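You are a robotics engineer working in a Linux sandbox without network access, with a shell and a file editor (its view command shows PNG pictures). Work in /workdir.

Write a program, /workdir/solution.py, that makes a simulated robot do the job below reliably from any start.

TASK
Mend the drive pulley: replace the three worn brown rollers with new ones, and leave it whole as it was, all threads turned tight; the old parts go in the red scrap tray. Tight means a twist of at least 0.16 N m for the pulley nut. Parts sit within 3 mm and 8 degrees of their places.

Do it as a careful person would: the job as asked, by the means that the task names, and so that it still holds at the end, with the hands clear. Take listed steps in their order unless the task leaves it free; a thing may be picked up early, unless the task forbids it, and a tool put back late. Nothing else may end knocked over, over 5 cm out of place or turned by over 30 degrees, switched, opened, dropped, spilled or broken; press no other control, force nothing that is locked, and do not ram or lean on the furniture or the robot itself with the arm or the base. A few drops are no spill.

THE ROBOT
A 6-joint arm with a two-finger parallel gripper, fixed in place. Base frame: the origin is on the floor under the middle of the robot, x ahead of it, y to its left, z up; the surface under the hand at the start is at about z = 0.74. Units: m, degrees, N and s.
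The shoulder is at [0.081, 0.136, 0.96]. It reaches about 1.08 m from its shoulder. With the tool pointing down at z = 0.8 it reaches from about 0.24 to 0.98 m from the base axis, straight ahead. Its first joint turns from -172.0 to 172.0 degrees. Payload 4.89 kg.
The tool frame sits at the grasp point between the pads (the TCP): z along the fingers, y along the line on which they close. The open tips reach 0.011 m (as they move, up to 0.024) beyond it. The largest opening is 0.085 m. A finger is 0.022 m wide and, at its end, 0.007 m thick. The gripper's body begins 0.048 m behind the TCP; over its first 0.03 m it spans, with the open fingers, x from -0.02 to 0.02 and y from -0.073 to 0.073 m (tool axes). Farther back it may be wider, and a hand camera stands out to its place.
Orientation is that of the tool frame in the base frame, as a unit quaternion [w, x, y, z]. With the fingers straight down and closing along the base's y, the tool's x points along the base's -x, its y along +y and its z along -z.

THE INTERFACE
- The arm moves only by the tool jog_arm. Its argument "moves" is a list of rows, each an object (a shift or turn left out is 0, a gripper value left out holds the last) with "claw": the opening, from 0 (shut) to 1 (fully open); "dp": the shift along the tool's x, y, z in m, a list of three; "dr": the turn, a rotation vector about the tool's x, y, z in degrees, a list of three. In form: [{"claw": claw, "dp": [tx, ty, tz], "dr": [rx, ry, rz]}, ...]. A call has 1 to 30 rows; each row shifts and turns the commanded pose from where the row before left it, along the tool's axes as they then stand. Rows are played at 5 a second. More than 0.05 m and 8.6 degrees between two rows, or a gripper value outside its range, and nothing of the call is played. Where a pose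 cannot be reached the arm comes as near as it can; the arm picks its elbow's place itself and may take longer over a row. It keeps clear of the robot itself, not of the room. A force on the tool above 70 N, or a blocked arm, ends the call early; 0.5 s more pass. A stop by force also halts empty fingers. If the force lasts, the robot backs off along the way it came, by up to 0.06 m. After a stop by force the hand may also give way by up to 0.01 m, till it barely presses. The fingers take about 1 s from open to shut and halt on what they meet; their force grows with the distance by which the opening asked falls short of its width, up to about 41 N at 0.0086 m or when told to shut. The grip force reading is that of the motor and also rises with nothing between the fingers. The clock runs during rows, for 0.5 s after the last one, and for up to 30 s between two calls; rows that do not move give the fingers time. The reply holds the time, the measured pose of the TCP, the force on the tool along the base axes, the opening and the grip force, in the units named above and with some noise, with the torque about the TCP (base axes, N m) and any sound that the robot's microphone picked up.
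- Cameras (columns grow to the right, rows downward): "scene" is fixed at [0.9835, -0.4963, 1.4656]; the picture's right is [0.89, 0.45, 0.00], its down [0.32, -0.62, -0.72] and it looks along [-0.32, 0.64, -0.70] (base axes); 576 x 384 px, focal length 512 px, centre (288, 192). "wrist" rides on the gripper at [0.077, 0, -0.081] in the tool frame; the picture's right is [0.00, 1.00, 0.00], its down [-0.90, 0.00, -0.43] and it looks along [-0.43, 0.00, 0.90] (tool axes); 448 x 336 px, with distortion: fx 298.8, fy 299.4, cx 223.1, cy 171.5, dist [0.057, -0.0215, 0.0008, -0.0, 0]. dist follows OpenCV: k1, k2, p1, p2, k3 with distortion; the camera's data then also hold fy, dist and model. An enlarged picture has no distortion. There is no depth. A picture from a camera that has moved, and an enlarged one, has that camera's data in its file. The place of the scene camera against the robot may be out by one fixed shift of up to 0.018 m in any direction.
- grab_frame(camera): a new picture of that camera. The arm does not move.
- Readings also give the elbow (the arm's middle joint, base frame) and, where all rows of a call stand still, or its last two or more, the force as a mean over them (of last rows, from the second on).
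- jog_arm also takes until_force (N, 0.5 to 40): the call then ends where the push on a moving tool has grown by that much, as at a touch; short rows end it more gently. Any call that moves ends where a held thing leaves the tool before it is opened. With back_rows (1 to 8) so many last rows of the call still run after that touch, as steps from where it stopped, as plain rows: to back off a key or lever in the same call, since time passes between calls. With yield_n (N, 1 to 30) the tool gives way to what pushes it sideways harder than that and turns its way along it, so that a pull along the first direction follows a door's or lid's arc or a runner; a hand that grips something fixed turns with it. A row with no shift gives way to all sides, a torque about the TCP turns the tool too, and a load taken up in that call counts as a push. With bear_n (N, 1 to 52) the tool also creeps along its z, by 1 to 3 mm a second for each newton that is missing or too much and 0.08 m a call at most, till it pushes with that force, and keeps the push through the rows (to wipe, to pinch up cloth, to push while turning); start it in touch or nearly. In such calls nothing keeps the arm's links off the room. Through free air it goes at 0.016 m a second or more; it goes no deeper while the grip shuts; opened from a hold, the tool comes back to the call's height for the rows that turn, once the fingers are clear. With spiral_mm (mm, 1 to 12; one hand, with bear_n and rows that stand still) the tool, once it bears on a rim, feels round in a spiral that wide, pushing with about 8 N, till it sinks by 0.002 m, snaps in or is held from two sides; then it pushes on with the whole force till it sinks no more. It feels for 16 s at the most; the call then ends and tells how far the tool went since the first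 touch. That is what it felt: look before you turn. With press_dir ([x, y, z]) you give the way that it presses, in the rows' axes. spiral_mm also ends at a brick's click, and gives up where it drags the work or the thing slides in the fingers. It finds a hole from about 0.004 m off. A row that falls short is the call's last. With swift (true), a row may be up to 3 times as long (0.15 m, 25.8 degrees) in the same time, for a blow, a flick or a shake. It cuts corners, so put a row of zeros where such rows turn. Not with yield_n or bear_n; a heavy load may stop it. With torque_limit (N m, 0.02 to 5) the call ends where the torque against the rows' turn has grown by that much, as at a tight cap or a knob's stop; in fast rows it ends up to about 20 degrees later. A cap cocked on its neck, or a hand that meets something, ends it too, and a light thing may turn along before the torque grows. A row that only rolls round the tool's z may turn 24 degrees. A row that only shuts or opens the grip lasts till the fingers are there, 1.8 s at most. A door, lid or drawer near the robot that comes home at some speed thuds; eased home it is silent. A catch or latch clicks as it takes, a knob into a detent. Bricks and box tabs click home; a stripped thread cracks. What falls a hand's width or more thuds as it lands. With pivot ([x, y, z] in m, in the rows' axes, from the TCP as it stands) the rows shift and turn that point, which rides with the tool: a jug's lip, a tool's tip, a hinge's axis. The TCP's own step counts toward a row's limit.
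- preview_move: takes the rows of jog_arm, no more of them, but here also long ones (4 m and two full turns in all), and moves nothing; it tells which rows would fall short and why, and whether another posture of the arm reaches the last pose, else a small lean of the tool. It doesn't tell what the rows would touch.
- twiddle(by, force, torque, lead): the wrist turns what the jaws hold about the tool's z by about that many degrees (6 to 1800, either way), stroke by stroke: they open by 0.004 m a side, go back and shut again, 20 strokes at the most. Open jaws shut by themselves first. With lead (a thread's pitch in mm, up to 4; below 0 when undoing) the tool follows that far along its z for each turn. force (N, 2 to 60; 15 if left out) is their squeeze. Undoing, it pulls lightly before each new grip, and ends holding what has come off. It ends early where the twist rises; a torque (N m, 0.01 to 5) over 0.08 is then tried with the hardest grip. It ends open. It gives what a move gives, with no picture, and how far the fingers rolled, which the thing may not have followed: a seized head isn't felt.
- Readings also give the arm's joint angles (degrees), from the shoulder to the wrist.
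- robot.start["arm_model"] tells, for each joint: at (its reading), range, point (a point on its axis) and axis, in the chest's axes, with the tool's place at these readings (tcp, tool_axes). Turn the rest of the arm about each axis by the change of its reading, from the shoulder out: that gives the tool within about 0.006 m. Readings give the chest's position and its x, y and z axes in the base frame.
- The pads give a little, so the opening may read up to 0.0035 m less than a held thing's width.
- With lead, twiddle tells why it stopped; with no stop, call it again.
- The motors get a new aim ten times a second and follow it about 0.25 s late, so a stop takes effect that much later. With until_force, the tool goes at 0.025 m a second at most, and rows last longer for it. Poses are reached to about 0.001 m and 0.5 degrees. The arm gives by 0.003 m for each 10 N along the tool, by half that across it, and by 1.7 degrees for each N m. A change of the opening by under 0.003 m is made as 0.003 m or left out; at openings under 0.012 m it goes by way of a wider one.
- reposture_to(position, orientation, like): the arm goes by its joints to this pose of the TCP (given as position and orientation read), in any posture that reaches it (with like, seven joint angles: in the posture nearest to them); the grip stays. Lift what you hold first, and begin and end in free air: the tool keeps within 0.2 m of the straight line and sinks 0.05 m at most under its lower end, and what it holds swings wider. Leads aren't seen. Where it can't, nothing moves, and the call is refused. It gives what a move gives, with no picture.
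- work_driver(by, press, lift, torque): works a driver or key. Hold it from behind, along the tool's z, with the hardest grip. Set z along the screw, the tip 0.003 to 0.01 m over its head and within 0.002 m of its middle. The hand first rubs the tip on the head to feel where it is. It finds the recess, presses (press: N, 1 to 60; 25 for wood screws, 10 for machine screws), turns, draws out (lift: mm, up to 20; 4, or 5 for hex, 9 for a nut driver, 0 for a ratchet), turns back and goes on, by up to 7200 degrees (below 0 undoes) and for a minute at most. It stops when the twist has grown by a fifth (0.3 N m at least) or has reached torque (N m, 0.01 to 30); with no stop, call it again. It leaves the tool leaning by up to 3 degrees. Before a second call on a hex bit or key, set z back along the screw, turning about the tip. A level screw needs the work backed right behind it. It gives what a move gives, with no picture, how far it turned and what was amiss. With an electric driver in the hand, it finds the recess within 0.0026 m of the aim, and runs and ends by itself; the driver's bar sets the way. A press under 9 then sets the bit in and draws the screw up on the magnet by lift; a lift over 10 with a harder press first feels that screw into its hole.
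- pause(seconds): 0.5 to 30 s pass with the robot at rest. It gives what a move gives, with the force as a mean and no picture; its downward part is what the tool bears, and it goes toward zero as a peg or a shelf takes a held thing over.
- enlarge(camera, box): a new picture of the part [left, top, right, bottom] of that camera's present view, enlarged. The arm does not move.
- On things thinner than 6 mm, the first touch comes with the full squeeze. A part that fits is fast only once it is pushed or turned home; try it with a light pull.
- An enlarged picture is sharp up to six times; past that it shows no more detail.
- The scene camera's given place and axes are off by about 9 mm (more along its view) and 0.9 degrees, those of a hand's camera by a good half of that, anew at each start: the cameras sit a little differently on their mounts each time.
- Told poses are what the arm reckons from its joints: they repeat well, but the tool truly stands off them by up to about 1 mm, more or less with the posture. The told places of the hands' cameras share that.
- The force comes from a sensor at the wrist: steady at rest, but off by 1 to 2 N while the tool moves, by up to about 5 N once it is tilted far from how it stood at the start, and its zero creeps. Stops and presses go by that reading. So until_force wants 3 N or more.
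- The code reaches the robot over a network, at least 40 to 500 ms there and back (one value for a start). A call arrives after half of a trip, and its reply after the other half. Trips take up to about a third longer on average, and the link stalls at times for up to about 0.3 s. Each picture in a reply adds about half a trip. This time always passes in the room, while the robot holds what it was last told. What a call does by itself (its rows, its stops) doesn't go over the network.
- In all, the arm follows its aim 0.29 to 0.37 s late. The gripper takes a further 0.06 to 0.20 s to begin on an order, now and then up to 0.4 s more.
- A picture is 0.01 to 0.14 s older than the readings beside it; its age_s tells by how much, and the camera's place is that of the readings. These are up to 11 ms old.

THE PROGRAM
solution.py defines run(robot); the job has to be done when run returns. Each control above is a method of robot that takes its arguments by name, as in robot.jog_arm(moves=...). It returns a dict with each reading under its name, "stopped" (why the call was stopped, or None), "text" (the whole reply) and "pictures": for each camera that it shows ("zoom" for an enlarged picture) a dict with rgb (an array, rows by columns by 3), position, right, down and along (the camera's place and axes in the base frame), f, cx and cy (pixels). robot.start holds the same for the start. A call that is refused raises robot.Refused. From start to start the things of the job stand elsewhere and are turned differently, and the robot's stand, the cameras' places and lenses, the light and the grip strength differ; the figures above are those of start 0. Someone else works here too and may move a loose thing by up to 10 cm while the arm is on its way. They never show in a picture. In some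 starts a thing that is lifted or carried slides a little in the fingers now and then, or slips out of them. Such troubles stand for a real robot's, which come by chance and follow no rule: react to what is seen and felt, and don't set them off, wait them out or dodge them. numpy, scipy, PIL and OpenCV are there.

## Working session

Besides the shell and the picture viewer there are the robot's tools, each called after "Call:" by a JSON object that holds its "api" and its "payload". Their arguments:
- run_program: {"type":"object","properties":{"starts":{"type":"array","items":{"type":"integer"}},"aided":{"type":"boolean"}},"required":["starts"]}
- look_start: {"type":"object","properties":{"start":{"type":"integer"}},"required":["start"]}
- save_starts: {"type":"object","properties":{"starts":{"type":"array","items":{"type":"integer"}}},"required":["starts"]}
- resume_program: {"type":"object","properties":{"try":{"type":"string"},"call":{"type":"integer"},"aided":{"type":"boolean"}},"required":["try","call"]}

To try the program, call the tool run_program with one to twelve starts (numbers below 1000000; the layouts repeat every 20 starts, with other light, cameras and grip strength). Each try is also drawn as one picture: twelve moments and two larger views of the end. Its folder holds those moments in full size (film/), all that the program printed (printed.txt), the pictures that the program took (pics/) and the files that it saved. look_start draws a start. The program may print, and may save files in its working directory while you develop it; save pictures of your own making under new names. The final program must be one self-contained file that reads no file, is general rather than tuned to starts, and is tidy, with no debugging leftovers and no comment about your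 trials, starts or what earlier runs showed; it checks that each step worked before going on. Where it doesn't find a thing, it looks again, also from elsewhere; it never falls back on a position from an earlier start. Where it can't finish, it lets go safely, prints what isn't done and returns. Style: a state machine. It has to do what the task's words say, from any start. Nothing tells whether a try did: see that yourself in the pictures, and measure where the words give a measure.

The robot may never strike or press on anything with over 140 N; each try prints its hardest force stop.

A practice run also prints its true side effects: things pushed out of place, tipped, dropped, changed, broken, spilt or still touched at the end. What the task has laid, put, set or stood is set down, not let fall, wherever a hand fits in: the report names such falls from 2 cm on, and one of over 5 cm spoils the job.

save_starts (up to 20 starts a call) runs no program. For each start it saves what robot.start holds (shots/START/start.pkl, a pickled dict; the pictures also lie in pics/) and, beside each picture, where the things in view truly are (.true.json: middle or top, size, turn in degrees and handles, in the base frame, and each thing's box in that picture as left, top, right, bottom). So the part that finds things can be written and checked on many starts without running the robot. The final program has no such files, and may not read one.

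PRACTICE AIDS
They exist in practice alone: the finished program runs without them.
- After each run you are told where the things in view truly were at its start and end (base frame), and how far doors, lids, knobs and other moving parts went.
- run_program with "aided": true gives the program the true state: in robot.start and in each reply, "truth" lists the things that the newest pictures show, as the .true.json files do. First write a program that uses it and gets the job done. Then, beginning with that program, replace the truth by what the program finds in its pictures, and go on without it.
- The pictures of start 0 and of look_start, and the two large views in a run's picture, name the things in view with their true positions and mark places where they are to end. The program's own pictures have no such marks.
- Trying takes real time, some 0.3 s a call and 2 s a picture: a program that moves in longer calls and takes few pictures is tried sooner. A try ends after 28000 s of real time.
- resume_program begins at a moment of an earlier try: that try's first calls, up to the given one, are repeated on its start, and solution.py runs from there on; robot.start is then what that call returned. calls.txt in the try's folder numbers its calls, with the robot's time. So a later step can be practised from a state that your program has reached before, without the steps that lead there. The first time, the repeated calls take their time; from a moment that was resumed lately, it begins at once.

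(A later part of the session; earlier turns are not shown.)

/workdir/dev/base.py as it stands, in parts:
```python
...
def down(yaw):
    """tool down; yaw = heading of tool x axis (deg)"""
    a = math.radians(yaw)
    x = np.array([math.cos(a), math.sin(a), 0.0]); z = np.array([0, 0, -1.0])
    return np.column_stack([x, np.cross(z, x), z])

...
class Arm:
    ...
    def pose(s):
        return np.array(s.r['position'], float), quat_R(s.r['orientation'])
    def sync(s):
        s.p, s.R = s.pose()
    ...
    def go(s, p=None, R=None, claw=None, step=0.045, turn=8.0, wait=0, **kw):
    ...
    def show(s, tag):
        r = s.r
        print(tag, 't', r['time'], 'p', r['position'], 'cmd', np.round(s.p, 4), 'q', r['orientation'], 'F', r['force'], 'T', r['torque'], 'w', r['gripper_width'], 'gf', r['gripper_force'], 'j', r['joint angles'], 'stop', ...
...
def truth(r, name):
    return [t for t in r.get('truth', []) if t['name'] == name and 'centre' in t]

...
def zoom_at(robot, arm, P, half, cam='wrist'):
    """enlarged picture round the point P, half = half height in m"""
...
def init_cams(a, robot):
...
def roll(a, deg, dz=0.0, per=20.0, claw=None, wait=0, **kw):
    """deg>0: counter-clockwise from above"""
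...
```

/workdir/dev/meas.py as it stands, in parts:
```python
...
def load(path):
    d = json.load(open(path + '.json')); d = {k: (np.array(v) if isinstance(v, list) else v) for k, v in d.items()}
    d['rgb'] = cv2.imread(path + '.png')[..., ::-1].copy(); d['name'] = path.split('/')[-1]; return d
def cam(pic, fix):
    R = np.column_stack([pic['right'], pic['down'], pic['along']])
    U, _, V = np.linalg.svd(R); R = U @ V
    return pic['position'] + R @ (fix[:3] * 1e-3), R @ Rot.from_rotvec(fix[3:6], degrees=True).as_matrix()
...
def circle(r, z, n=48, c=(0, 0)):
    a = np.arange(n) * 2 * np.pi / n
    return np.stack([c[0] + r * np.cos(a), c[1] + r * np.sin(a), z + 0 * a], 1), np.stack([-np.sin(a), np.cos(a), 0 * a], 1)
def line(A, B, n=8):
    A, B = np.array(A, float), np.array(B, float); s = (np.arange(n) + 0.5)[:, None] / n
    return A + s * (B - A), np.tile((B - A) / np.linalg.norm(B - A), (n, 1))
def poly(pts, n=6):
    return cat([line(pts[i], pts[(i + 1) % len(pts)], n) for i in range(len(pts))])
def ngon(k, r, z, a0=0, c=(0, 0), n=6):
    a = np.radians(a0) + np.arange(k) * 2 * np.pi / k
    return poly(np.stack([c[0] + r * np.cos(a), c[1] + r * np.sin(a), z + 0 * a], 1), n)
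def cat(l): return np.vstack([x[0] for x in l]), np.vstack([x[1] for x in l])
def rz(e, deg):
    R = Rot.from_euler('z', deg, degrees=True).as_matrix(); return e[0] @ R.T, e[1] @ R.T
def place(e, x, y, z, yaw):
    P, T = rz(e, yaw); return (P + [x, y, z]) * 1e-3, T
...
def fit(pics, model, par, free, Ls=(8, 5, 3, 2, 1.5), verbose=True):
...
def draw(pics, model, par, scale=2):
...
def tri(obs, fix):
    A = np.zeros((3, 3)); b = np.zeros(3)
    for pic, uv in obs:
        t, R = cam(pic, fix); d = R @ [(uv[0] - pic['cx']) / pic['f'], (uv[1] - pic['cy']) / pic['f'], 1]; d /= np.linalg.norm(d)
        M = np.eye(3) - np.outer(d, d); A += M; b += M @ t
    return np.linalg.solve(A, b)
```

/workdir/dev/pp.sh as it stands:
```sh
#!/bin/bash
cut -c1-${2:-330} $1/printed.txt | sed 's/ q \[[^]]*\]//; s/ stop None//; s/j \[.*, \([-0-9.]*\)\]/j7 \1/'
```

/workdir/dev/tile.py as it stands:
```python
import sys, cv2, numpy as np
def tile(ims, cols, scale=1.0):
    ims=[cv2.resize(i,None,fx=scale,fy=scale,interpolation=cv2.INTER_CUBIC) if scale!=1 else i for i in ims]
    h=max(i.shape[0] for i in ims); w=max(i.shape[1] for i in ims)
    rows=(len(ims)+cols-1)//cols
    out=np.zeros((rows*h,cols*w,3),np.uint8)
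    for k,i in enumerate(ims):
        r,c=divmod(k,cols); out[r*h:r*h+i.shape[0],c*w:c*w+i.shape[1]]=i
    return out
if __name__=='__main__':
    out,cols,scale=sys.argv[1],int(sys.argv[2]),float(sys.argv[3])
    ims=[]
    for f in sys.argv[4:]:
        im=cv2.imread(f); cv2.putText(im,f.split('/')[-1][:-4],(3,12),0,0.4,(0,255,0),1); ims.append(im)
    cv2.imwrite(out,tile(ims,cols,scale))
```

View /workdir/pics/t.png

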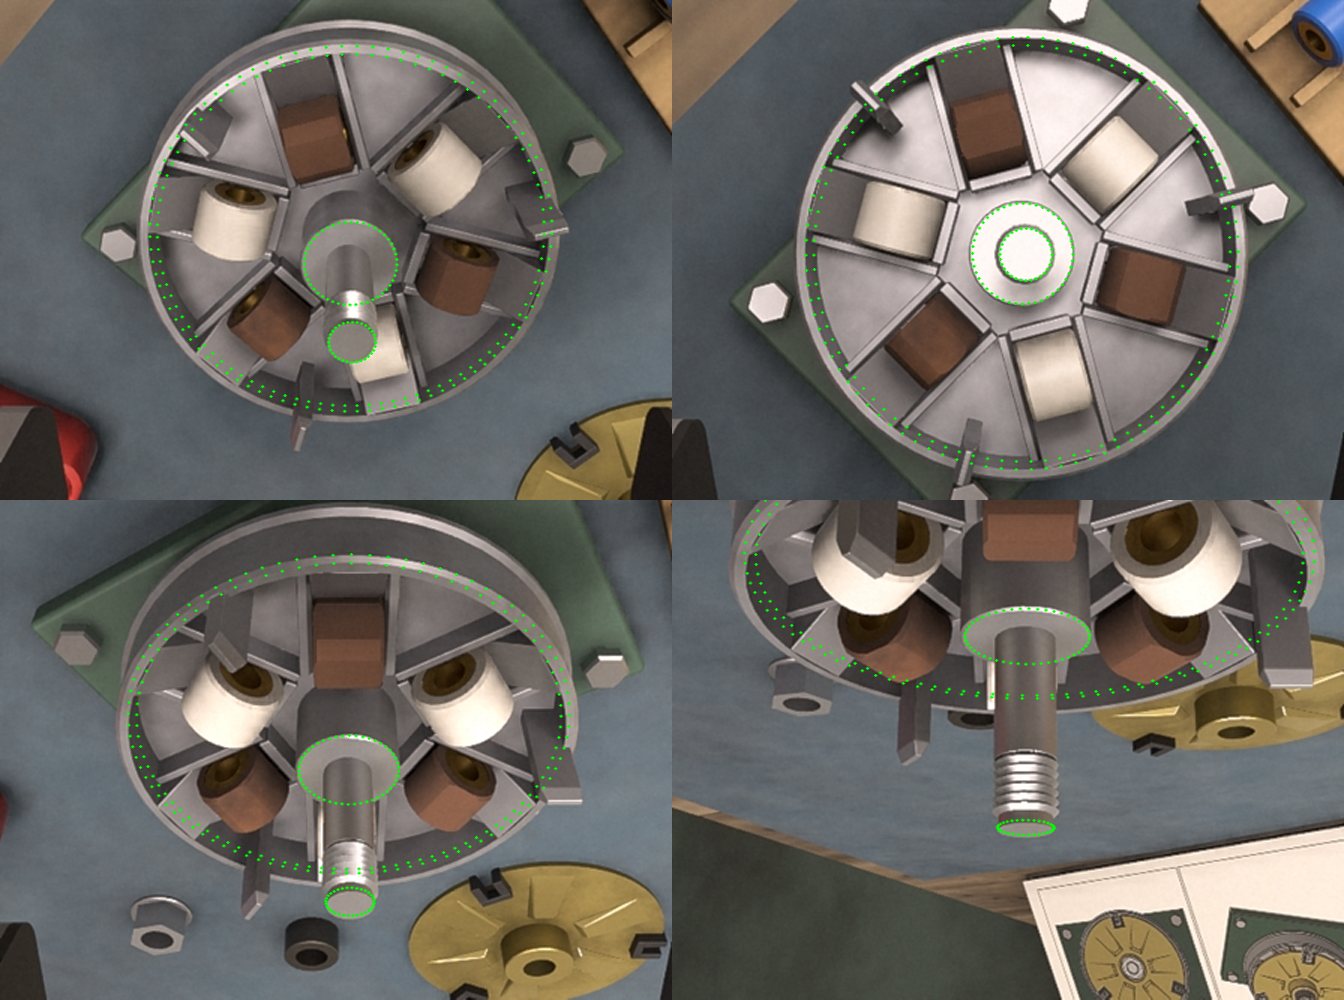

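```bash
cd /workdir/dev; cat > m2.py <<'EOF'
from meas import *; from tile import tile
import pickle
D='../runs/007_start0/pics/'
pics={n:load(D+f'{n}_zoom') for n in (134,136,138,141,143,145,148,150,152,154,155,158,159,161,162,164)}
par=pickle.load(open('par1.pkl','rb'))
fix=np.array([par[k] for k in ('tx','ty','tz','rx','ry','rz')])
def loc(P): 
    return (Rot.from_euler('z',-par['yaw'],degrees=True).apply(P*1e3-[par['x'],par['y'],0])).round(1)
def T(**k): return loc(tri([(pics[int(n[1:])],np.array(uv)/1.5) for n,uv in k.items()],fix))
print('bolt',T(p134=(117,243),p154=(96,302),p158=(79,148)),T(p134=(587,156),p154=(596,202),p158=(605,171)))
print('base corner',T(p134=(84,237),p154=(58,301),p158=(33,124)))
print('fin top outer',T(p134=(567,230),p158=(580,299),p161=(640,185)),'inner',T(p134=(533,235),p158=(541,301),p161=(594,185)))
par.update(ro=57,ri=54.6,zr=788,bo=50,zbo=754,rbo=5.5,abo=0)
def model(p):
    e=[circle(p['rs'],p['zs'],32),circle(p['rb'],p['zb'],48),circle(p['ro'],p['zr'],90),circle(p['ri'],p['zr'],90)]
    return place(cat(e),p['x'],p['y'],0,p['yaw'])
L=list(pics.values())
par=fit(L,model,par,'tx ty tz rx ry rz x y zs rs rb zb ro ri zr'.split(),Ls=(4,3,2,2,1.5,1.5))
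par2=fit(L,model,par,'tx ty tz rx ry rz kf x y zs rs rb zb ro ri zr'.split(),Ls=(2,1.5,1.5))
for n,p in pics.items():
    print(n,end=' '); fit([p],model,par,['x','y'],Ls=(2,1.5))
pickle.dump(par,open('par2.pkl','wb'))
EOF
python3 m2.py
```

```text
bolt [ 61.  -40.4 754.7] [-60.6  39.2 754. ]
base corner [ 70.5 -49.1 748.2]
fin top outer [-46.9  26.7 805.2] inner [-39.6  21.8 805.9]
{'tx': -2.55, 'ty': -0.67, 'tz': -3.54, 'rx': 0.04, 'ry': 0.22, 'rz': -0.08, 'x': 647.23, 'y': 53.88, 'zs': 834.23, 'rs': 5.01, 'rb': 12.11, 'zb': 795.92, 'ro': 54.63, 'ri': 54.62, 'zr': 790.22} median 0.23 3350
{'tx': -2.51, 'ty': -0.7, 'tz': -4.42, 'rx': 0.03, 'ry': 0.21, 'rz': -0.07, 'kf': 0.49, 'x': 647.24, 'y': 53.88, 'zs': 834.26, 'rs': 5.02, 'rb': 12.11, 'zb': 795.94, 'ro': 54.57, 'ri': 54.57, 'zr': 790.27} median 0.25 3352
134 {'x': 647.07, 'y': 53.69} median 0.23 251
136 {'x': 647.29, 'y': 53.91} median 0.01 250
138 {'x': 647.19, 'y': 53.86} median 0.24 254
141 {'x': 647.19, 'y': 53.89} median 0.02 248
143 {'x': 647.29, 'y': 53.83} median 0.26 254
145 {'x': 647.28, 'y': 53.88} median 0.24 256
148 {'x': 647.22, 'y': 53.8} median 0.23 253
150 {'x': 647.21, 'y': 53.95} median 0.24 256
152 {'x': 647.14, 'y': 53.9} median 0.24 254
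154 {'x': 647.25, 'y': 53.84} median 0.23 260
155 {'x': 647.21, 'y': 53.85} median 0.29 80
158 {'x': 647.41, 'y': 53.95} median 0.27 219
159 {'x': 647.24, 'y': 53.88} median 0.24 108
161 {'x': 647.19, 'y': 53.95} median 0.25 181
162 {'x': 647.39, 'y': 53.95} median 0.17 60
164 {'x': 647.11, 'y': 54.03} median 0.23 176
```

```bash
cd /workdir/dev; cat > m3.py <<'EOF'
from meas import *; from tile import tile
import pickle
par=pickle.load(open('par2.pkl','rb'))
def nut(p):
    return place(cat([ngon(6,p['rn'],p['zn'],30),circle(p['rh'],p['zn'],32)]),p['x'],p['y'],0,p['yaw'])
par.update(rn=10.97,zn=836,rh=6.2,y=53.5)
D='../runs/003_start0/pics/'
L=[load(D+f'{n:03d}_zoom') for n in (7,8,10,14,17)]+[load('../runs/002_start0/pics/005_zoom')]
p=fit(L,nut,par,'x y zn rn rh yaw'.split(),Ls=(12,8,4,2,2))
for q in L:
    print(q['name'],q['position'],q['along'],end=' '); fit([q],nut,p,['x','y','yaw'],Ls=(4,2,1.5))
def sh(p): return place(circle(p['rs'],p['zs'],32),p['x'],p['y'],0,p['yaw'])
D='../runs/006_start0/pics/'
for n in (90,105,111,125,128):
    q=load(D+f'{n:03d}_zoom'); print(q['name'],q['position'],q['along'],end=' '); fit([q],sh,par,['x','y'],Ls=(8,4,2,1.5))
q=load('../runs/007_start0/pics/134_zoom');print(q['position'],q['along'])
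EOF
python3 m3.py
```

```text
{'x': 647.34, 'y': 53.91, 'zn': 835.95, 'rn': 11.07, 'rh': 6.25, 'yaw': -44.94} median 0.28 383
007_zoom [0.4658 0.0542 0.9127] [ 0.9099 -0.0033 -0.4148] {'x': 647.27, 'y': 53.82, 'yaw': -44.77} median 0.03 61
008_zoom [0.4657 0.0542 0.9126] [ 0.91   -0.0031 -0.4145] {'x': 647.3, 'y': 53.92, 'yaw': -45.08} median 0.05 53
010_zoom [0.5698 0.0539 0.9822] [ 4.318e-01  2.000e-04 -9.019e-01] {'x': 647.14, 'y': 53.75, 'yaw': -44.89} median 0.25 68
014_zoom [0.5729 0.0343 0.9314] [ 0.4169  0.1116 -0.902 ] {'x': 647.45, 'y': 53.98, 'yaw': -45.04} median 0.2 66
017_zoom [0.5729 0.0341 0.9315] [ 0.4171  0.111  -0.902 ] {'x': 647.43, 'y': 53.98, 'yaw': -44.86} median 0.23 68
005_zoom [0.5696 0.0536 0.9818] [ 4.288e-01 -9.000e-04 -9.034e-01] {'x': 647.07, 'y': 53.98, 'yaw': -45.27} median 0.2 68
090_zoom [0.57   0.0543 0.9623] [ 0.4304 -0.001  -0.9026] {'x': 646.8, 'y': 54.04} median 0.19 32
105_zoom [0.5704 0.0537 0.9619] [ 0.4265 -0.0012 -0.9045] {'x': 647.19, 'y': 54.09} median 0.24 31
111_zoom [0.5709 0.0539 0.9058] [ 0.425  -0.0011 -0.9052] {'x': 646.98, 'y': 53.92} median 0.21 32
125_zoom [0.5703 0.0535 0.9721] [ 4.253e-01  2.000e-04 -9.051e-01] {'x': 647.07, 'y': 53.99} median 0.26 29
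128_zoom [0.6632 0.0551 0.997 ] [-4.0e-04 -6.9e-03 -1.0e+00] {'x': 647.14, 'y': 54.02} median 0.21 32
[0.5562 0.053  0.9796] [ 0.432  -0.0048 -0.9018]
```

```bash
cd /workdir/dev; python3 - <<'EOF'
from meas import *
import glob
tc=[(0.6475, 0.0528, 0.8563),(0.6472, 0.0528, 0.858),(0.6473, 0.0529, 0.8592),(0.6475, 0.0527, 0.863),(0.6474, 0.0526, 0.8837)]
fs=sorted(glob.glob('../runs/004_start0/pics/*zoom.png'))
prs=list(zip([f[:-4] for f in fs],tc))
prs+=[('../runs/003_start0/pics/014_zoom',(0.6471, 0.0533, 0.8501)),('../runs/003_start0/pics/007_zoom',(0.5773, 0.0531, 0.9)),('../runs/002_start0/pics/005_zoom',(0.6472, 0.0524, 0.9001)),('../runs/006_start0/pics/128_zoom',(0.6976, 0.0534, 0.8899)),('../runs/007_start0/pics/217_zoom',(0.566, 0.1993, 0.9834)),('../runs/002_start0/pics/009_wrist',(0.75, 0.1995, 1.0))]
A=[];b=[]
for f,t in prs:
    q=load(f); p,R=cam(q,np.zeros(6)); d=(p-t)*1e3; print(f[-9:],d.round(2),(R.T@d).round(2)); A.append(np.hstack([R,np.eye(3)])); b.append(d)
A=np.vstack(A);b=np.concatenate(b);x=np.linalg.lstsq(A,b,rcond=None)[0];print(x.round(2),(A@x-b).reshape(-1,3).round(2))
EOF
```

```text
/038_zoom [ 73.9 -19.2  81.5] [  -0.95  -33.61 -106.5 ]
/047_zoom [ 74.7 -18.9  81.4] [  -1.02  -34.08 -106.78]
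/056_zoom [ 74.4 -19.3  81.8] [  -0.89  -33.97 -106.98]
/065_zoom [ 74.3 -19.1  81.3] [  -0.82  -33.95 -106.5 ]
/067_zoom [ 74.4 -18.9  81.7] [  -1.04  -33.77 -106.89]
/014_zoom [-74.2 -19.   81.3] [   0.67  -34.   -106.4 ]
/007_zoom [-111.5    1.1   12.7] [   0.81  -34.69 -106.73]
/005_zoom [-77.6   1.2  81.7] [   1.08  -35.07 -107.08]
/128_zoom [-34.4   1.7 107.1] [   1.06  -34.44 -107.1 ]
/217_zoom [-76.6   1.4  82.3] [   0.97  -34.13 -107.13]
009_wrist [-70.8 -69.9  50.5] [   0.75  -33.92 -106.29]
[-5.0000e-02 -3.4330e+01 -1.0684e+02 -1.6000e-01  9.9000e-01  2.0000e-02] [[ 0.37 -0.09  0.02]
 [-0.16 -0.01 -0.03]
 [-0.12  0.11 -0.26]
 [ 0.11  0.12  0.17]
 [ 0.04 -0.09 -0.26]
 [-0.44  0.16  0.28]
 [-0.11  0.13  0.4 ]
 [ 0.62 -0.14  0.12]
 [-0.04 -0.12 -0.23]
 [-0.21 -0.03 -0.33]
 [-0.06 -0.05  0.12]]
```

```bash
cd /workdir/dev; cat > m4.py <<'EOF'
from meas import *; from tile import tile
import pickle
par=pickle.load(open('par2.pkl','rb'))
D='../runs/007_start0/pics/'
P=lambda n: load(D+f'{n}_zoom')
def guide(p):
    a,b,w,s,u,z=p['ga'],p['gb'],p['gw'],p['gs'],p['gu'],p['gz']
    return poly([(a,-w,z),(b,-w,z),(b,-s,z),(u,-s,z),(u,s,z),(b,s,z),(b,w,z),(a,w,z)],4)
def plate(p):
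    e=[circle(p['R'],p['zR'],72),circle(p['rh'],p['zh'],36),circle(p['rb'],p['zh'],24)]+[rz(guide(p),a) for a in (30,150,270)]
    return place(cat(e),p['x'],p['y'],0,p['yaw'])
p=dict(par,x=780,y=171,R=50,zR=742,rh=13.5,zh=754.5,rb=6.4,ga=40,gb=51.5,gw=5,gs=2,gu=44,gz=748)
L=[P(169),P(171),P(173)]
p=fit(L,plate,p,'x y R zR rh zh rb'.split(),Ls=(5,3,2))
p=fit(L,plate,p,'x y R zR rh zh rb yaw ga gb gw gs gu gz'.split(),Ls=(4,3,2,1.5))
ims=draw(L,plate,p,1.5)
def nut(p):
    return place(cat([ngon(6,p['rn'],p['zn'],30),circle(p['rh'],p['zn'],32),circle(p['rf'],p['zf'],48)]),p['x'],p['y'],0,p['yaw'])
q=dict(par,x=800,y=21,yaw=30,rn=11,zn=753,rh=6.25,rf=12,zf=741)
L=[P(177),P(180),P(182)]
q=fit(L,nut,q,'x y yaw rn zn rh rf zf'.split(),Ls=(12,8,4,3,2))
ims+=draw(L[:1],nut,q,1.5)
def sp(p):
    return place(cat([circle(p['ro'],p['z'],48),circle(p['ri'],p['z'],32)]),p['x'],p['y'],0,0)
q=dict(par,ro=10.8,ri=6.4,z=823)
L=[load('../runs/006_start0/pics/090_zoom')]
q=fit(L,sp,q,'ro ri'.split(),Ls=(5,3,2))
ims+=draw(L[:1],sp,q,1.5)
def fin(p):
    e=[]
    for a in (30,150,270):
        for sg in (-1,1):
            e.append(rz(cat([line((p['fa'],sg*p['ft'],p['fz']),(p['fb'],sg*p['ft'],p['fz']),6),line((p['fb'],sg*p['ft'],791),(p['fb'],sg*p['ft'],p['fz']),6),line((p['fa'],sg*p['ft'],791),(p['fa'],sg*p['ft'],p['fz']),6)]),a))
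    for a in range(0,360,60):
        for sg in (-1,1):
            for w in (p['wi'],p['wo']):
                e.append(rz(line((21,sg*w,p['wz']),(50,sg*w,p['wz']),8),a))
    return place(cat(e),p['x'],p['y'],0,p['yaw'])
q=dict(par,fa=45,fb=54,ft=1.2,fz=804,wi=8.3,wo=10.3,wz=782)
L=[P(n) for n in (134,136,138,145,148,154,158,159)]
q=fit(L,fin,q,'fa fb ft fz wi wo wz yaw'.split(),Ls=(3,2,2,1.5))
ims+=draw([P(159)],fin,q,1.5)
cv2.imwrite('../pics/t.png',tile(ims,3))
EOF
python3 m4.py
```

```text
{'x': 780.42, 'y': 171.13, 'R': 51.62, 'zR': 742.58, 'rh': 13.69, 'zh': 754.42, 'rb': 6.38} median 0.33 587
{'x': 780.49, 'y': 171.14, 'R': 51.65, 'zR': 742.53, 'rh': 13.6, 'zh': 754.43, 'rb': 6.38, 'yaw': -44.98, 'ga': 39.6, 'gb': 52.01, 'gw': 6.21, 'gs': 2.75, 'gu': 43.21, 'gz': 746.78} median 0.24 662
{'x': 800.34, 'y': 20.64, 'yaw': 30.11, 'rn': 11.07, 'zn': 752.99, 'rh': 6.29, 'rf': 11.87, 'zf': 741.31} median 0.44 298
{'ro': 10.9, 'ri': 6.39} median 0.62 60
{'fa': 44.63, 'fb': 53.95, 'ft': 2.0, 'fz': 803.25, 'wi': 8.94, 'wo': 10.89, 'wz': 783.06, 'yaw': -45.0} median 0.27 1991
```

View /workdir/pics/t.png

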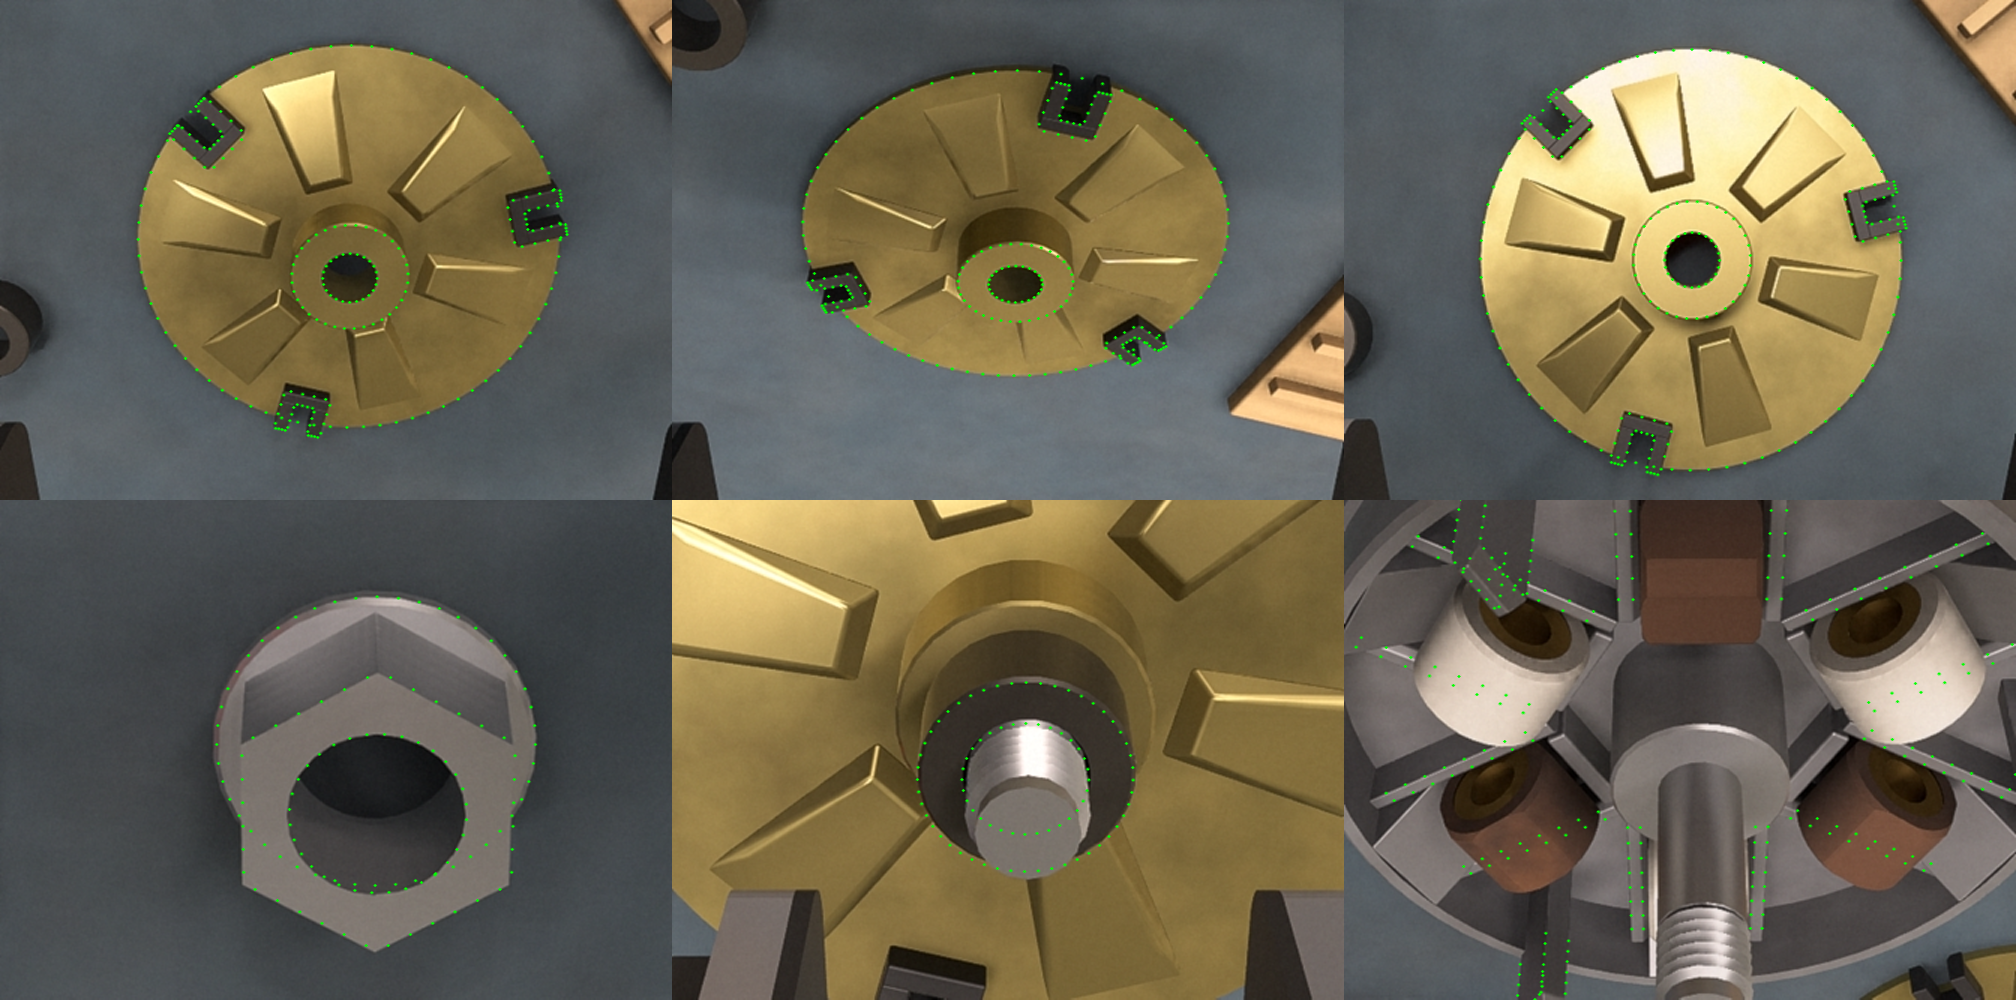

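```bash
cd /workdir; cat > dev/e6.py <<'EOF'
def mv(a, p=None, R=None, fine=False, **kw):
    p = a.p.copy() if p is None else p
    R = a.R.copy() if R is None else R
    a.sync()
    r = a.go(p, R, **kw)
    if r['stopped']: print('STOP', r['stopped'][:150])
    elif fine:
        a.show('  before fine'); a.sync(); r = a.go(p, R, wait=1)
    return r
def tr(robot, a, name, P=None, half=0.03):
    r = zoom_at(robot, a, a.pose()[0] - [0, 0, 0.018] if P is None else P, half)
    print('   truth', [(t['centre'], t['yaw'], t['tilt']) for t in truth(r, name)])
def run(robot):
    a = Arm(robot); init_cams(a, robot)
    c = np.array([0.6473, 0.0529])
    def pocket(ang, r=0.031): return c + r * np.array([math.cos(math.radians(ang)), math.sin(math.radians(ang))])
    # worn roller at 195 deg
    P = pocket(195)
    mv(a, [*P, 0.87], down(195), claw=0.26); mv(a, [*P, 0.83], fine=True); a.show('over')
    tr(robot, a, 'worn brown roller', [*P, 0.786])
    mv(a, [*P, 0.80], until_force=4, step=0.003); a.show('tips on wall')
    mv(a, [*P, 0.8085]); a.go(claw=0); a.show('grip'); tr(robot, a, 'worn brown roller')
    mv(a, [*P, 0.865], step=0.02); a.show('up'); tr(robot, a, 'worn brown roller')
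    T = [0.77, -0.112]
    mv(a, [*T, 0.865]); mv(a, [*T, 0.79]); mv(a, [*T, 0.76], until_force=4, step=0.003); a.show('tray')
    a.go(claw=0.3); mv(a, [*T, 0.85]); tr(robot, a, 'worn brown roller', [*T, 0.75], 0.07)
    B = [0.582, 0.142]
    mv(a, [*B, 0.87], down(220), claw=0.3); mv(a, [*B, 0.80], fine=True); tr(robot, a, 'new blue roller', [*B, 0.756])
    mv(a, [*B, 0.7785], until_force=4, step=0.005); a.show('at blue'); a.go(claw=0); a.show('grip'); tr(robot, a, 'new blue roller')
    mv(a, [*B, 0.865], step=0.02); P = pocket(195, 0.0315); mv(a, [*P, 0.865], down(195)); mv(a, [*P, 0.825], fine=True); a.show('over')
    tr(robot, a, 'new blue roller')
    mv(a, [*P, 0.80], until_force=4, step=0.002); a.show('in pocket'); a.go(claw=0.26); mv(a, [*P, 0.87], step=0.02); tr(robot, a, 'new blue roller', [*P, 0.786])
    # plate
    Q = [0.7804, 0.1701]
    mv(a, [*Q, 0.87], down(180), claw=0.45); mv(a, [*Q, 0.79], fine=True); mv(a, [*Q, 0.769], until_force=4, step=0.005); a.go(claw=0); a.show('grip plate')
    tr(robot, a, 'ramp plate', half=0.055)
    mv(a, [*Q, 0.875], step=0.02); mv(a, [*c, 0.875]); mv(a, [*c, 0.869], fine=True); a.show('over'); tr(robot, a, 'ramp plate', half=0.055)
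    mv(a, [*c, 0.818], until_force=8, step=0.002); a.show('plate down'); tr(robot, a, 'ramp plate', half=0.055)
    a.go(claw=0.45); mv(a, [*c, 0.875], step=0.02); tr(robot, a, 'ramp plate', [*c, 0.8], half=0.055)
    Q = [0.7995, 0.0805]
    mv(a, [*Q, 0.875], claw=0.4); mv(a, [*Q, 0.80], fine=True); tr(robot, a, 'spacer ring', [*Q, 0.746]); mv(a, [*Q, 0.7665], until_force=4, step=0.005); a.go(claw=0); a.show('grip spacer')
    mv(a, [*Q, 0.872], step=0.02); mv(a, [*c, 0.872]); mv(a, [*c, 0.865], fine=True); a.show('over'); tr(robot, a, 'spacer ring')
    mv(a, [*c, 0.832], until_force=6, step=0.002); a.show('spacer down'); tr(robot, a, 'spacer ring')
    a.go(claw=0.4); mv(a, [*c, 0.872], step=0.02)
    Q = [0.8003, 0.0197]
    mv(a, [*Q, 0.872]); mv(a, [*Q, 0.80], fine=True); tr(robot, a, 'pulley nut', [*Q, 0.746]); mv(a, [*Q, 0.767], until_force=4, step=0.005); a.go(claw=0); a.show('grip nut')
    mv(a, [*Q, 0.872], step=0.02); mv(a, [*c, 0.872]); roll(a, 160); mv(a, [*c, 0.866], fine=True); a.show('over'); tr(robot, a, 'pulley nut')
    mv(a, [*c, 0.85], until_force=5, step=0.001); a.show('nut down'); tr(robot, a, 'pulley nut')
EOF
cat dev/base.py dev/e6.py > solution.py
```

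```text
(no output)
```

Call:
{"api": "resume_program", "payload": {"try": "006_start0", "call": 103, "aided": true}}

```text
start 0: the program ran to its end; ended at 258 s after 79 calls; force stops 0; side effects: vr nut is still touched; picture: runs/008_start0/film.png
truly, at the start (base frame, m): new blue roller middle [0.526, 0.21, 0.756], turned -140.0 degrees; new blue roller middle [0.554, 0.176, 0.756], turned -140.0 degrees; new blue roller middle [0.582, 0.142, 0.756], turned -140.0 degrees; ramp plate middle [0.647, 0.053, 0.804], turned -45.0 degrees; spacer ring middle [0.647, 0.053, 0.817], turned -45.0 degrees; pulley nut middle [0.647, 0.053, 0.829], turned -45.0 degrees; red scrap tray top [0.77, -0.112, 0.744], turned -29.0 degrees; roller board middle [0.623, 0.233, 0.745], turned -50.0 degrees; brass thumb nut middle [0.477, 0.34, 0.764], turned -45.0 degrees; red scrap tray middle [0.77, -0.112, 0.754], turned -29.0 degrees; brass thumb nut middle [0.442, 0.375, 0.764], turned -45.0 degrees
truly, at the end (base frame, m): new blue roller middle [0.554, 0.176, 0.756], turned -140.0 degrees; ramp plate middle [0.647, 0.053, 0.804], turned -45.0 degrees; spacer ring middle [0.646, 0.052, 0.817], turned -45.0 degrees; pulley nut middle [0.647, 0.053, 0.837], turned -170.0 degrees; worn brown roller middle [0.77, -0.112, 0.754], turned -165.0 degrees; red scrap tray top [0.77, -0.112, 0.744], turned -29.0 degrees; roller board middle [0.623, 0.233, 0.745], turned -50.0 degrees; red scrap tray middle [0.77, -0.112, 0.754], turned -29.0 degrees; yellow air inlet middle [0.538, 0.411, 0.766], turned -45.0 degrees; nut board middle [0.473, 0.408, 0.748], turned -45.0 degrees; pressure gauge middle [0.496, 0.453, 0.77], turned -45.0 degrees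; drive pulley leaflet middle [0.962, 0.378, 0.873], turned -35.0 degrees
 0.865] cmd [0.6473 0.0529 0.865 ] q [0.004, 0.0, 1.0, 0.0] F [0.2, 0.2, -0.1] T [-0.05, 0.02, 0.01] w 0.0213 gf 40.7 j [-8.0, 23.1, 0.0, 105.5, 128.9, 90.0, -8.0] stop None
over t 233.4 p [0.6479, 0.0538, 0.8653] cmd [0.6473 0.0529 0.865 ] q [0.004, 0.0, 1.0, 0.0] F [0.0, 0.2, 0.1] T [-0.04, -0.01, 0.01] w 0.0213 gf 40.8 j [-7.9, 23.1, 0.0, 105.4, 128.9, 90.0, -7.9] stop None
   truth [([0.647, 0.054, 0.844], -45.0, 0)]
STOP stopped in row 17: the force on the tool changed by as much as was asked; the commanded pose now lies on the row's line, as far along as the tool got
spacer down t 237.4 p [0.6477, 0.0522, 0.8385] cmd [0.6477 0.0522 0.8385] q [-0.001, 0.0, 1.0, 0.001] F [0.4, 0.0, 0.8] T [0.0, 0.01, 0.0] w 0.0213 gf 40.9 j [-8.1, 25.6, 0.0, 106.4, 132.0, 89.9, -8.1] stop stopped in row 17: the force on the tool changed by as much as was asked; the commanded pose now lies on the row's line, as far along as the tool got
   truth [([0.646, 0.052, 0.817], -45.0, 0)]
  before fine t 242.5 p [0.8007, 0.0196, 0.8004] cmd [0.8003 0.0197 0.8   ] q [-0.001, 0.0, 1.0, 0.001] F [0.6, 0.4, 0.2] T [-0.06, 0.08, 0.02] w 0.0344 gf 0.1 j [-8.9, 45.3, 0.0, 78.2, 123.3, 89.9, -8.9] stop None
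   truth [([0.8, 0.02, 0.746], 30.0, 0)]
grip nut t 247.4 p [0.8007, 0.0196, 0.7663] cmd [0.8003 0.0197 0.767 ] q [-0.001, 0.0, 1.0, 0.001] F [0.5, 0.3, 1.3] T [-0.04, 0.04, 0.01] w 0.0188 gf 40.4 j [-8.9, 48.0, 0.0, 79.0, 126.9, 89.9, -8.9] stop None
  before fine t 254.0 p [0.6475, 0.053, 0.8661] cmd [0.6473 0.0529 0.866 ] q [-0.001, 0.985, -0.172, -0.002] F [0.0, -0.5, -0.1] T [0.06, -0.01, 0.01] w 0.0188 gf 40.7 j [-8.1, 23.2, 0.0, 104.9, 127.8, 89.8, -168.2] stop None
over t 255.1 p [0.6474, 0.053, 0.8657] cmd [0.6473 0.0529 0.866 ] q [-0.004, 0.985, -0.172, 0.002] F [0.2, 0.1, 0.0] T [-0.02, 0.01, 0.01] w 0.0188 gf 40.4 j [-8.2, 23.0, 0.0, 105.4, 128.5, 89.6, -168.3] stop None
   truth [([0.647, 0.053, 0.846], -170.0, 0)]
STOP stopped in row 12: the force on the tool changed by as much as was asked; the commanded pose now lies on the row's line, as far along as the tool got
nut down t 258.1 p [0.6471, 0.0531, 0.8569] cmd [0.6471 0.0531 0.8569] q [-0.001, 0.985, -0.172, -0.002] F [0.5, 0.4, 0.2] T [-0.06, 0.01, 0.0] w 0.0188 gf 41.4 j [-8.0, 23.9, 0.0, 105.5, 129.2, 89.8, -168.2] stop stopped in row 12: the force on the tool changed by as much as was asked; the commanded pose now lies on the row's line, as far along as the tool got
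   truth [([0.647, 0.053, 0.837], -170.0, 0)]
```

```bash
cd /workdir; dev/pp.sh runs/008_start0 230; P=runs/008_start0/pics; python3 dev/tile.py pics/t.png 5 0.7 $(ls $P/*zoom.png); tail -1 runs/008_start0/calls.txt
```

```text
dict_keys(['stopped', 'text', 'taken', 'truth', 'pictures'])
  before fine t 164.2 p [0.6163, 0.0445, 0.8299] cmd [0.6174 0.0449 0.83  ] F [0.5, 0.6, 0.2] T [-0.09, 0.06, 0.02] w 0.0217 gf 0.0 j7 -24.3
over t 165.3 p [0.6174, 0.0453, 0.8299] cmd [0.6174 0.0449 0.83  ] F [0.3, 0.0, 0.4] T [0.0, 0.03, 0.0] w 0.0217 gf 0.1 j7 -24.3
   truth [([0.669, 0.031, 0.786], -45.0, 90), ([0.655, 0.083, 0.786], 75.0, 90), ([0.617, 0.045, 0.786], -165.0, 90)]
STOP stopped in row 10: the force on the tool changed by as much as was asked; the commanded pose now lies on the row's line, as far along as the tool got
tips on wall t 167.9 p [0.6183, 0.0447, 0.807] cmd [0.6183 0.0447 0.807 ] F [1.0, 0.4, -0.4] T [-0.03, -0.01, 0.03] w 0.0217 gf 0.1 j7 -24.3 stop stopped in row 10
grip t 170.1 p [0.617, 0.0446, 0.8087] cmd [0.6174 0.0449 0.8085] F [0.5, 0.0, 0.4] T [-0.01, 0.08, 0.0] w 0.0152 gf 41.0 j7 -24.5
   truth [([0.669, 0.031, 0.786], -45.0, 90), ([0.655, 0.083, 0.786], 75.0, 90), ([0.617, 0.045, 0.786], -164.0, 90)]
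up t 171.5 p [0.6174, 0.0461, 0.8652] cmd [0.6174 0.0449 0.865 ] F [0.7, -0.3, 0.0] T [0.04, 0.09, -0.03] w 0.0152 gf 40.4 j7 -23.7
   truth [([0.669, 0.031, 0.786], -45.0, 90), ([0.655, 0.083, 0.786], 75.0, 90), ([0.618, 0.046, 0.843], -165.0, 90)]
STOP stopped in row 7: the force on the tool changed by as much as was asked; the commanded pose now lies on the row's line, as far along as the tool got
tray t 178.2 p [0.7699, -0.1123, 0.7763] cmd [ 0.7699 -0.1123  0.7763] F [0.3, 0.2, 1.7] T [-0.01, 0.01, 0.01] w 0.0152 gf 40.5 j7 -34.6 stop stopped in row 7: 
   truth [([0.669, 0.031, 0.786], -45.0, 90), ([0.655, 0.083, 0.786], 75.0, 90), ([0.77, -0.112, 0.754], -165.0, 90)]
  before fine t 184.3 p [0.5819, 0.1424, 0.7998] cmd [0.582 0.142 0.8  ] F [-0.1, -0.2, 0.5] T [0.02, -0.03, 0.01] w 0.0256 gf 0.0 j7 -39.1
   truth [([0.526, 0.21, 0.756], -140.0, 90), ([0.554, 0.176, 0.756], -140.0, 90), ([0.582, 0.142, 0.756], -140.0, 90)]
at blue t 187.2 p [0.5819, 0.1421, 0.7781] cmd [0.582  0.142  0.7785] F [0.1, -0.2, 0.3] T [0.02, 0.01, 0.02] w 0.0256 gf 0.1 j7 -38.6
grip t 188.7 p [0.5818, 0.1421, 0.7782] cmd [0.582  0.142  0.7785] F [0.1, -0.1, 0.6] T [0.0, 0.03, 0.02] w 0.0152 gf 40.8 j7 -38.6
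   truth [([0.526, 0.21, 0.756], -140.0, 90), ([0.554, 0.176, 0.756], -140.0, 90), ([0.582, 0.142, 0.756], 46.0, 90)]
  before fine t 192.9 p [0.6167, 0.0451, 0.8257] cmd [0.6169 0.0447 0.825 ] F [0.4, 0.2, 0.4] T [-0.03, 0.05, 0.01] w 0.0152 gf 40.9 j7 -24.0
over t 194.0 p [0.6175, 0.0443, 0.8248] cmd [0.6169 0.0447 0.825 ] F [0.6, 0.0, 0.7] T [-0.02, 0.07, 0.02] w 0.0152 gf 40.7 j7 -24.3
   truth [([0.526, 0.21, 0.756], -140.0, 90), ([0.554, 0.176, 0.756], -140.0, 90), ([0.618, 0.044, 0.802], 0.0, 90)]
STOP stopped in row 11: the force on the tool changed by as much as was asked; the commanded pose now lies on the row's line, as far along as the tool got
in pocket t 196.9 p [0.6169, 0.045, 0.8081] cmd [0.6169 0.045  0.8081] F [0.3, 0.0, 0.2] T [0.0, 0.0, 0.01] w 0.0148 gf 41.2 j7 -24.5 stop stopped in row 11: the 
   truth [([0.526, 0.21, 0.756], -140.0, 90), ([0.554, 0.176, 0.756], -140.0, 90), ([0.616, 0.045, 0.786], 15.0, 90)]
  before fine t 202.6 p [0.7806, 0.1699, 0.79] cmd [0.7804 0.1701 0.79  ] F [0.0, -0.2, 0.0] T [0.02, -0.01, 0.01] w 0.0388 gf 0.1 j7 3.2
grip plate t 206.7 p [0.78, 0.1694, 0.7695] cmd [0.7804 0.1701 0.769 ] F [0.2, 0.5, 0.3] T [-0.02, -0.01, 0.02] w 0.0268 gf 40.9 j7 3.2
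   truth [([0.78, 0.169, 0.747], -45.0, 0)]
  before fine t 211.2 p [0.6478, 0.0533, 0.869] cmd [0.6473 0.0529 0.869 ] F [0.7, 0.0, -1.7] T [0.0, 0.1, 0.01] w 0.0268 gf 40.6 j7 -8.1
over t 212.3 p [0.6471, 0.0528, 0.8698] cmd [0.6473 0.0529 0.869 ] F [0.2, 0.4, -1.7] T [-0.05, 0.02, 0.01] w 0.0268 gf 40.5 j7 -8.1
   truth [([0.647, 0.053, 0.847], -45.0, 0)]
STOP stopped in row 25: the force on the tool changed by as much as was asked; the commanded pose now lies on the row's line, as far along as the tool got
plate down t 217.9 p [0.6473, 0.0529, 0.826] cmd [0.6473 0.0529 0.826 ] F [0.1, 0.1, 0.0] T [0.0, 0.0, -0.02] w 0.0268 gf 40.4 j7 -8.0 stop stopped in row 25: the forc
   truth [([0.647, 0.053, 0.804], -45.0, 0)]
   truth [([0.647, 0.053, 0.804], -45.0, 0)]
  before fine t 223.2 p [0.7996, 0.08, 0.8009] cmd [0.7995 0.0805 0.8   ] F [0.5, 0.0, 0.0] T [0.0, 0.06, 0.01] w 0.0336 gf 0.0 j7 -4.4
   truth [([0.799, 0.081, 0.746], -45.0, 0)]
grip spacer t 228.0 p [0.8002, 0.0802, 0.7673] cmd [0.7995 0.0805 0.7665] F [0.0, -0.3, 0.6] T [-0.02, -0.03, -0.01] w 0.0213 gf 40.9 j7 -4.1
  before fine t 232.3 p [0.6475, 0.0525, 0.865] cmd [0.6473 0.0529 0.865 ] F [0.2, 0.2, -0.1] T [-0.05, 0.02, 0.01] w 0.0213 gf 40.7 j7 -8.0
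over t 233.4 p [0.6479, 0.0538, 0.8653] cmd [0.6473 0.0529 0.865 ] F [0.0, 0.2, 0.1] T [-0.04, -0.01, 0.01] w 0.0213 gf 40.8 j7 -7.9
   truth [([0.647, 0.054, 0.844], -45.0, 0)]
STOP stopped in row 17: the force on the tool changed by as much as was asked; the commanded pose now lies on the row's line, as far along as the tool got
spacer down t 237.4 p [0.6477, 0.0522, 0.8385] cmd [0.6477 0.0522 0.8385] F [0.4, 0.0, 0.8] T [0.0, 0.01, 0.0] w 0.0213 gf 40.9 j7 -8.1 stop stopped in row 17: the 
   truth [([0.646, 0.052, 0.817], -45.0, 0)]
  before fine t 242.5 p [0.8007, 0.0196, 0.8004] cmd [0.8003 0.0197 0.8   ] F [0.6, 0.4, 0.2] T [-0.06, 0.08, 0.02] w 0.0344 gf 0.1 j7 -8.9
   truth [([0.8, 0.02, 0.746], 30.0, 0)]
grip nut t 247.4 p [0.8007, 0.0196, 0.7663] cmd [0.8003 0.0197 0.767 ] F [0.5, 0.3, 1.3] T [-0.04, 0.04, 0.01] w 0.0188 gf 40.4 j7 -8.9
  before fine t 254.0 p [0.6475, 0.053, 0.8661] cmd [0.6473 0.0529 0.866 ] F [0.0, -0.5, -0.1] T [0.06, -0.01, 0.01] w 0.0188 gf 40.7 j7 -168.2
over t 255.1 p [0.6474, 0.053, 0.8657] cmd [0.6473 0.0529 0.866 ] F [0.2, 0.1, 0.0] T [-0.02, 0.01, 0.01] w 0.0188 gf 40.4 j7 -168.3
   truth [([0.647, 0.053, 0.846], -170.0, 0)]
STOP stopped in row 12: the force on the tool changed by as much as was asked; the commanded pose now lies on the row's line, as far along as the tool got
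nut down t 258.1 p [0.6471, 0.0531, 0.8569] cmd [0.6471 0.0531 0.8569] F [0.5, 0.4, 0.2] T [-0.06, 0.01, 0.0] w 0.0188 gf 41.4 j7 -168.2 stop stopped in row 1
   truth [([0.647, 0.053, 0.837], -170.0, 0)]
182 258.1 s enlarge
```

View /workdir/pics/t.png

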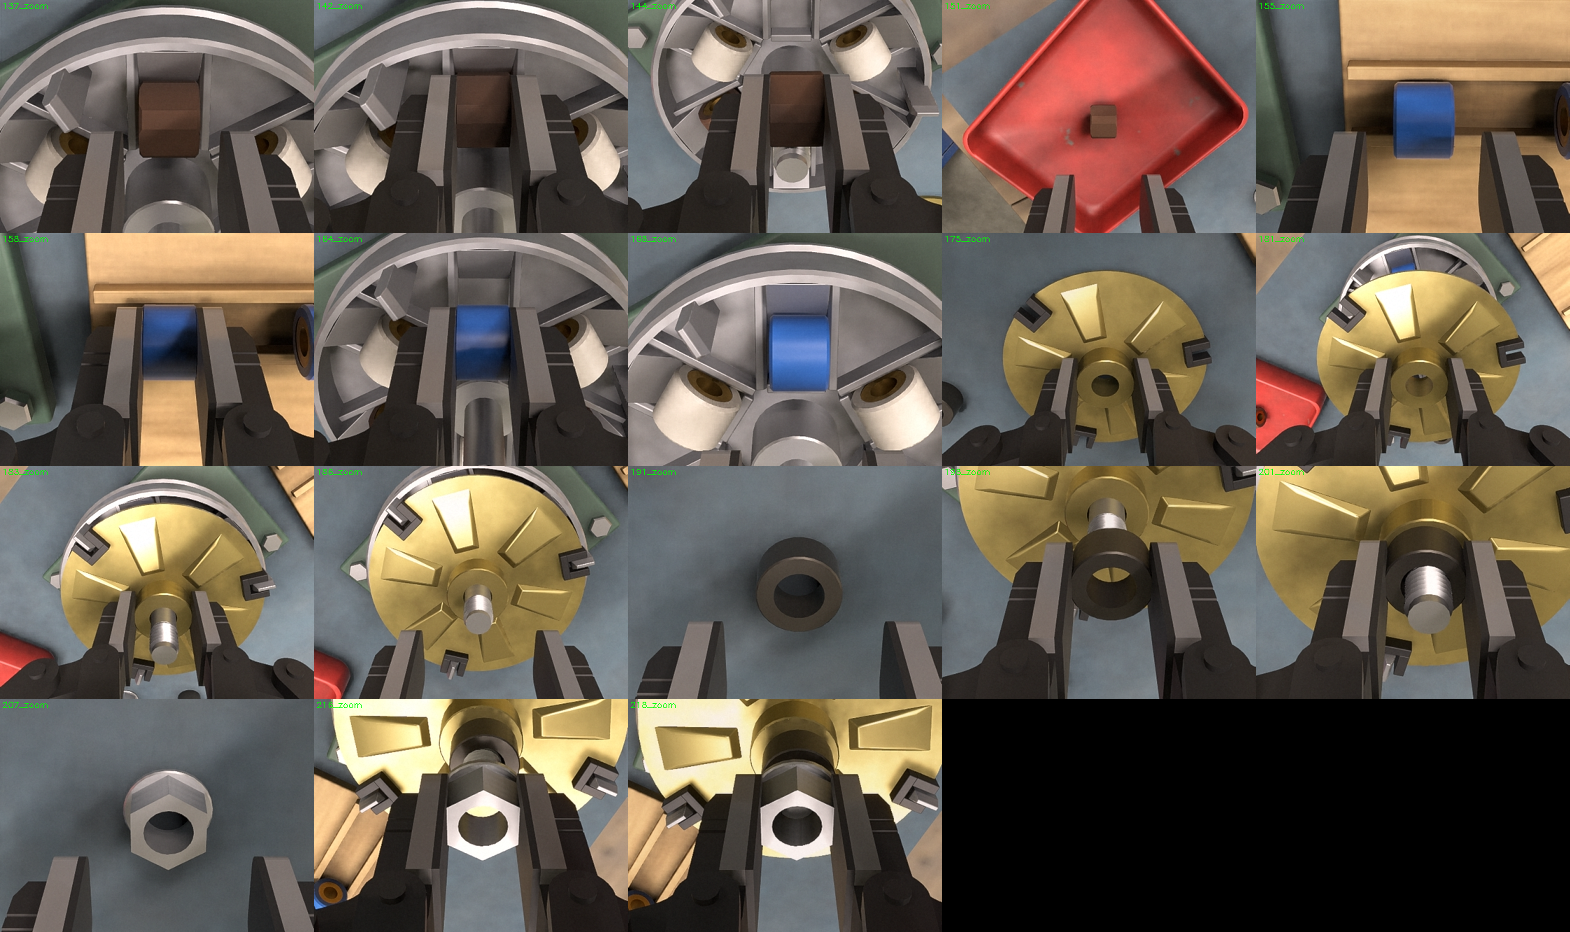

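```bash
cd /workdir; cat > dev/e7.py <<'EOF'
def run(robot):
    a = Arm(robot); init_cams(a, robot)
    def tr():
        r = zoom_at(robot, a, a.pose()[0] - [0, 0, 0.018], 0.03)
        print('   truth', [(t['centre'], t['yaw'], t['tilt'], t['foot_top_z']) for t in truth(r, 'pulley nut')])
    a.show('start')
    a.go(a.p - [0, 0, 0.001], wait=2); a.show('press')
    for k in range(5):
        roll(a, -60, -0.00125 / 6, wait=2); a.show('turn')
    tr()
    a.go(a.p + [0, 0, 0.002], wait=2); a.show('pull')
    a.go(a.p - [0, 0, 0.0012], wait=2); a.show('back')
    for i in range(10):
        a.go(claw=0.34); roll(a, 300); a.show('open back'); a.go(claw=0); 
        roll(a, -300, -0.00125 * 300 / 360, torque_limit=0.12); a.show('turned'); 
        if a.r['stopped']: break
    tr()
    for k in range(4):
        roll(a, -3, per=1, wait=2); a.show('tight'); print(a.r['text'].split('\n')[3:7])
    tr()
    a.go(claw=0.4); a.sync(); a.go(a.p + [0, 0, 0.06]); a.sync()
    rng = np.random.default_rng(0)
    def err(tag):
        p, R = a.pose(); print(tag, np.round((p - a.p) * 1e3, 1), np.round(Rot.from_matrix(R @ a.R.T).as_rotvec(degrees=True), 2))
    for s in (0.0003, 0.001, 0.003, 0.02):
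        for k in range(3):
            d = rng.normal(size=3); d *= s / np.linalg.norm(d)
            for sg in (1, -1):
                a.go(a.p + sg * d); err(f'{np.round(sg*d*1e3,1)}')
        a.go(wait=2); err('wait')
    for k in range(3):
        a.go(a.p + [0.1, 0, 0]); err('far'); a.go(); err(' wait'); a.go(a.p - [0.1, 0, 0], wait=2); err('far back waited'); a.go(); err(' wait')
EOF
cat dev/base.py dev/e7.py > solution.py
```

```text
(no output)
```

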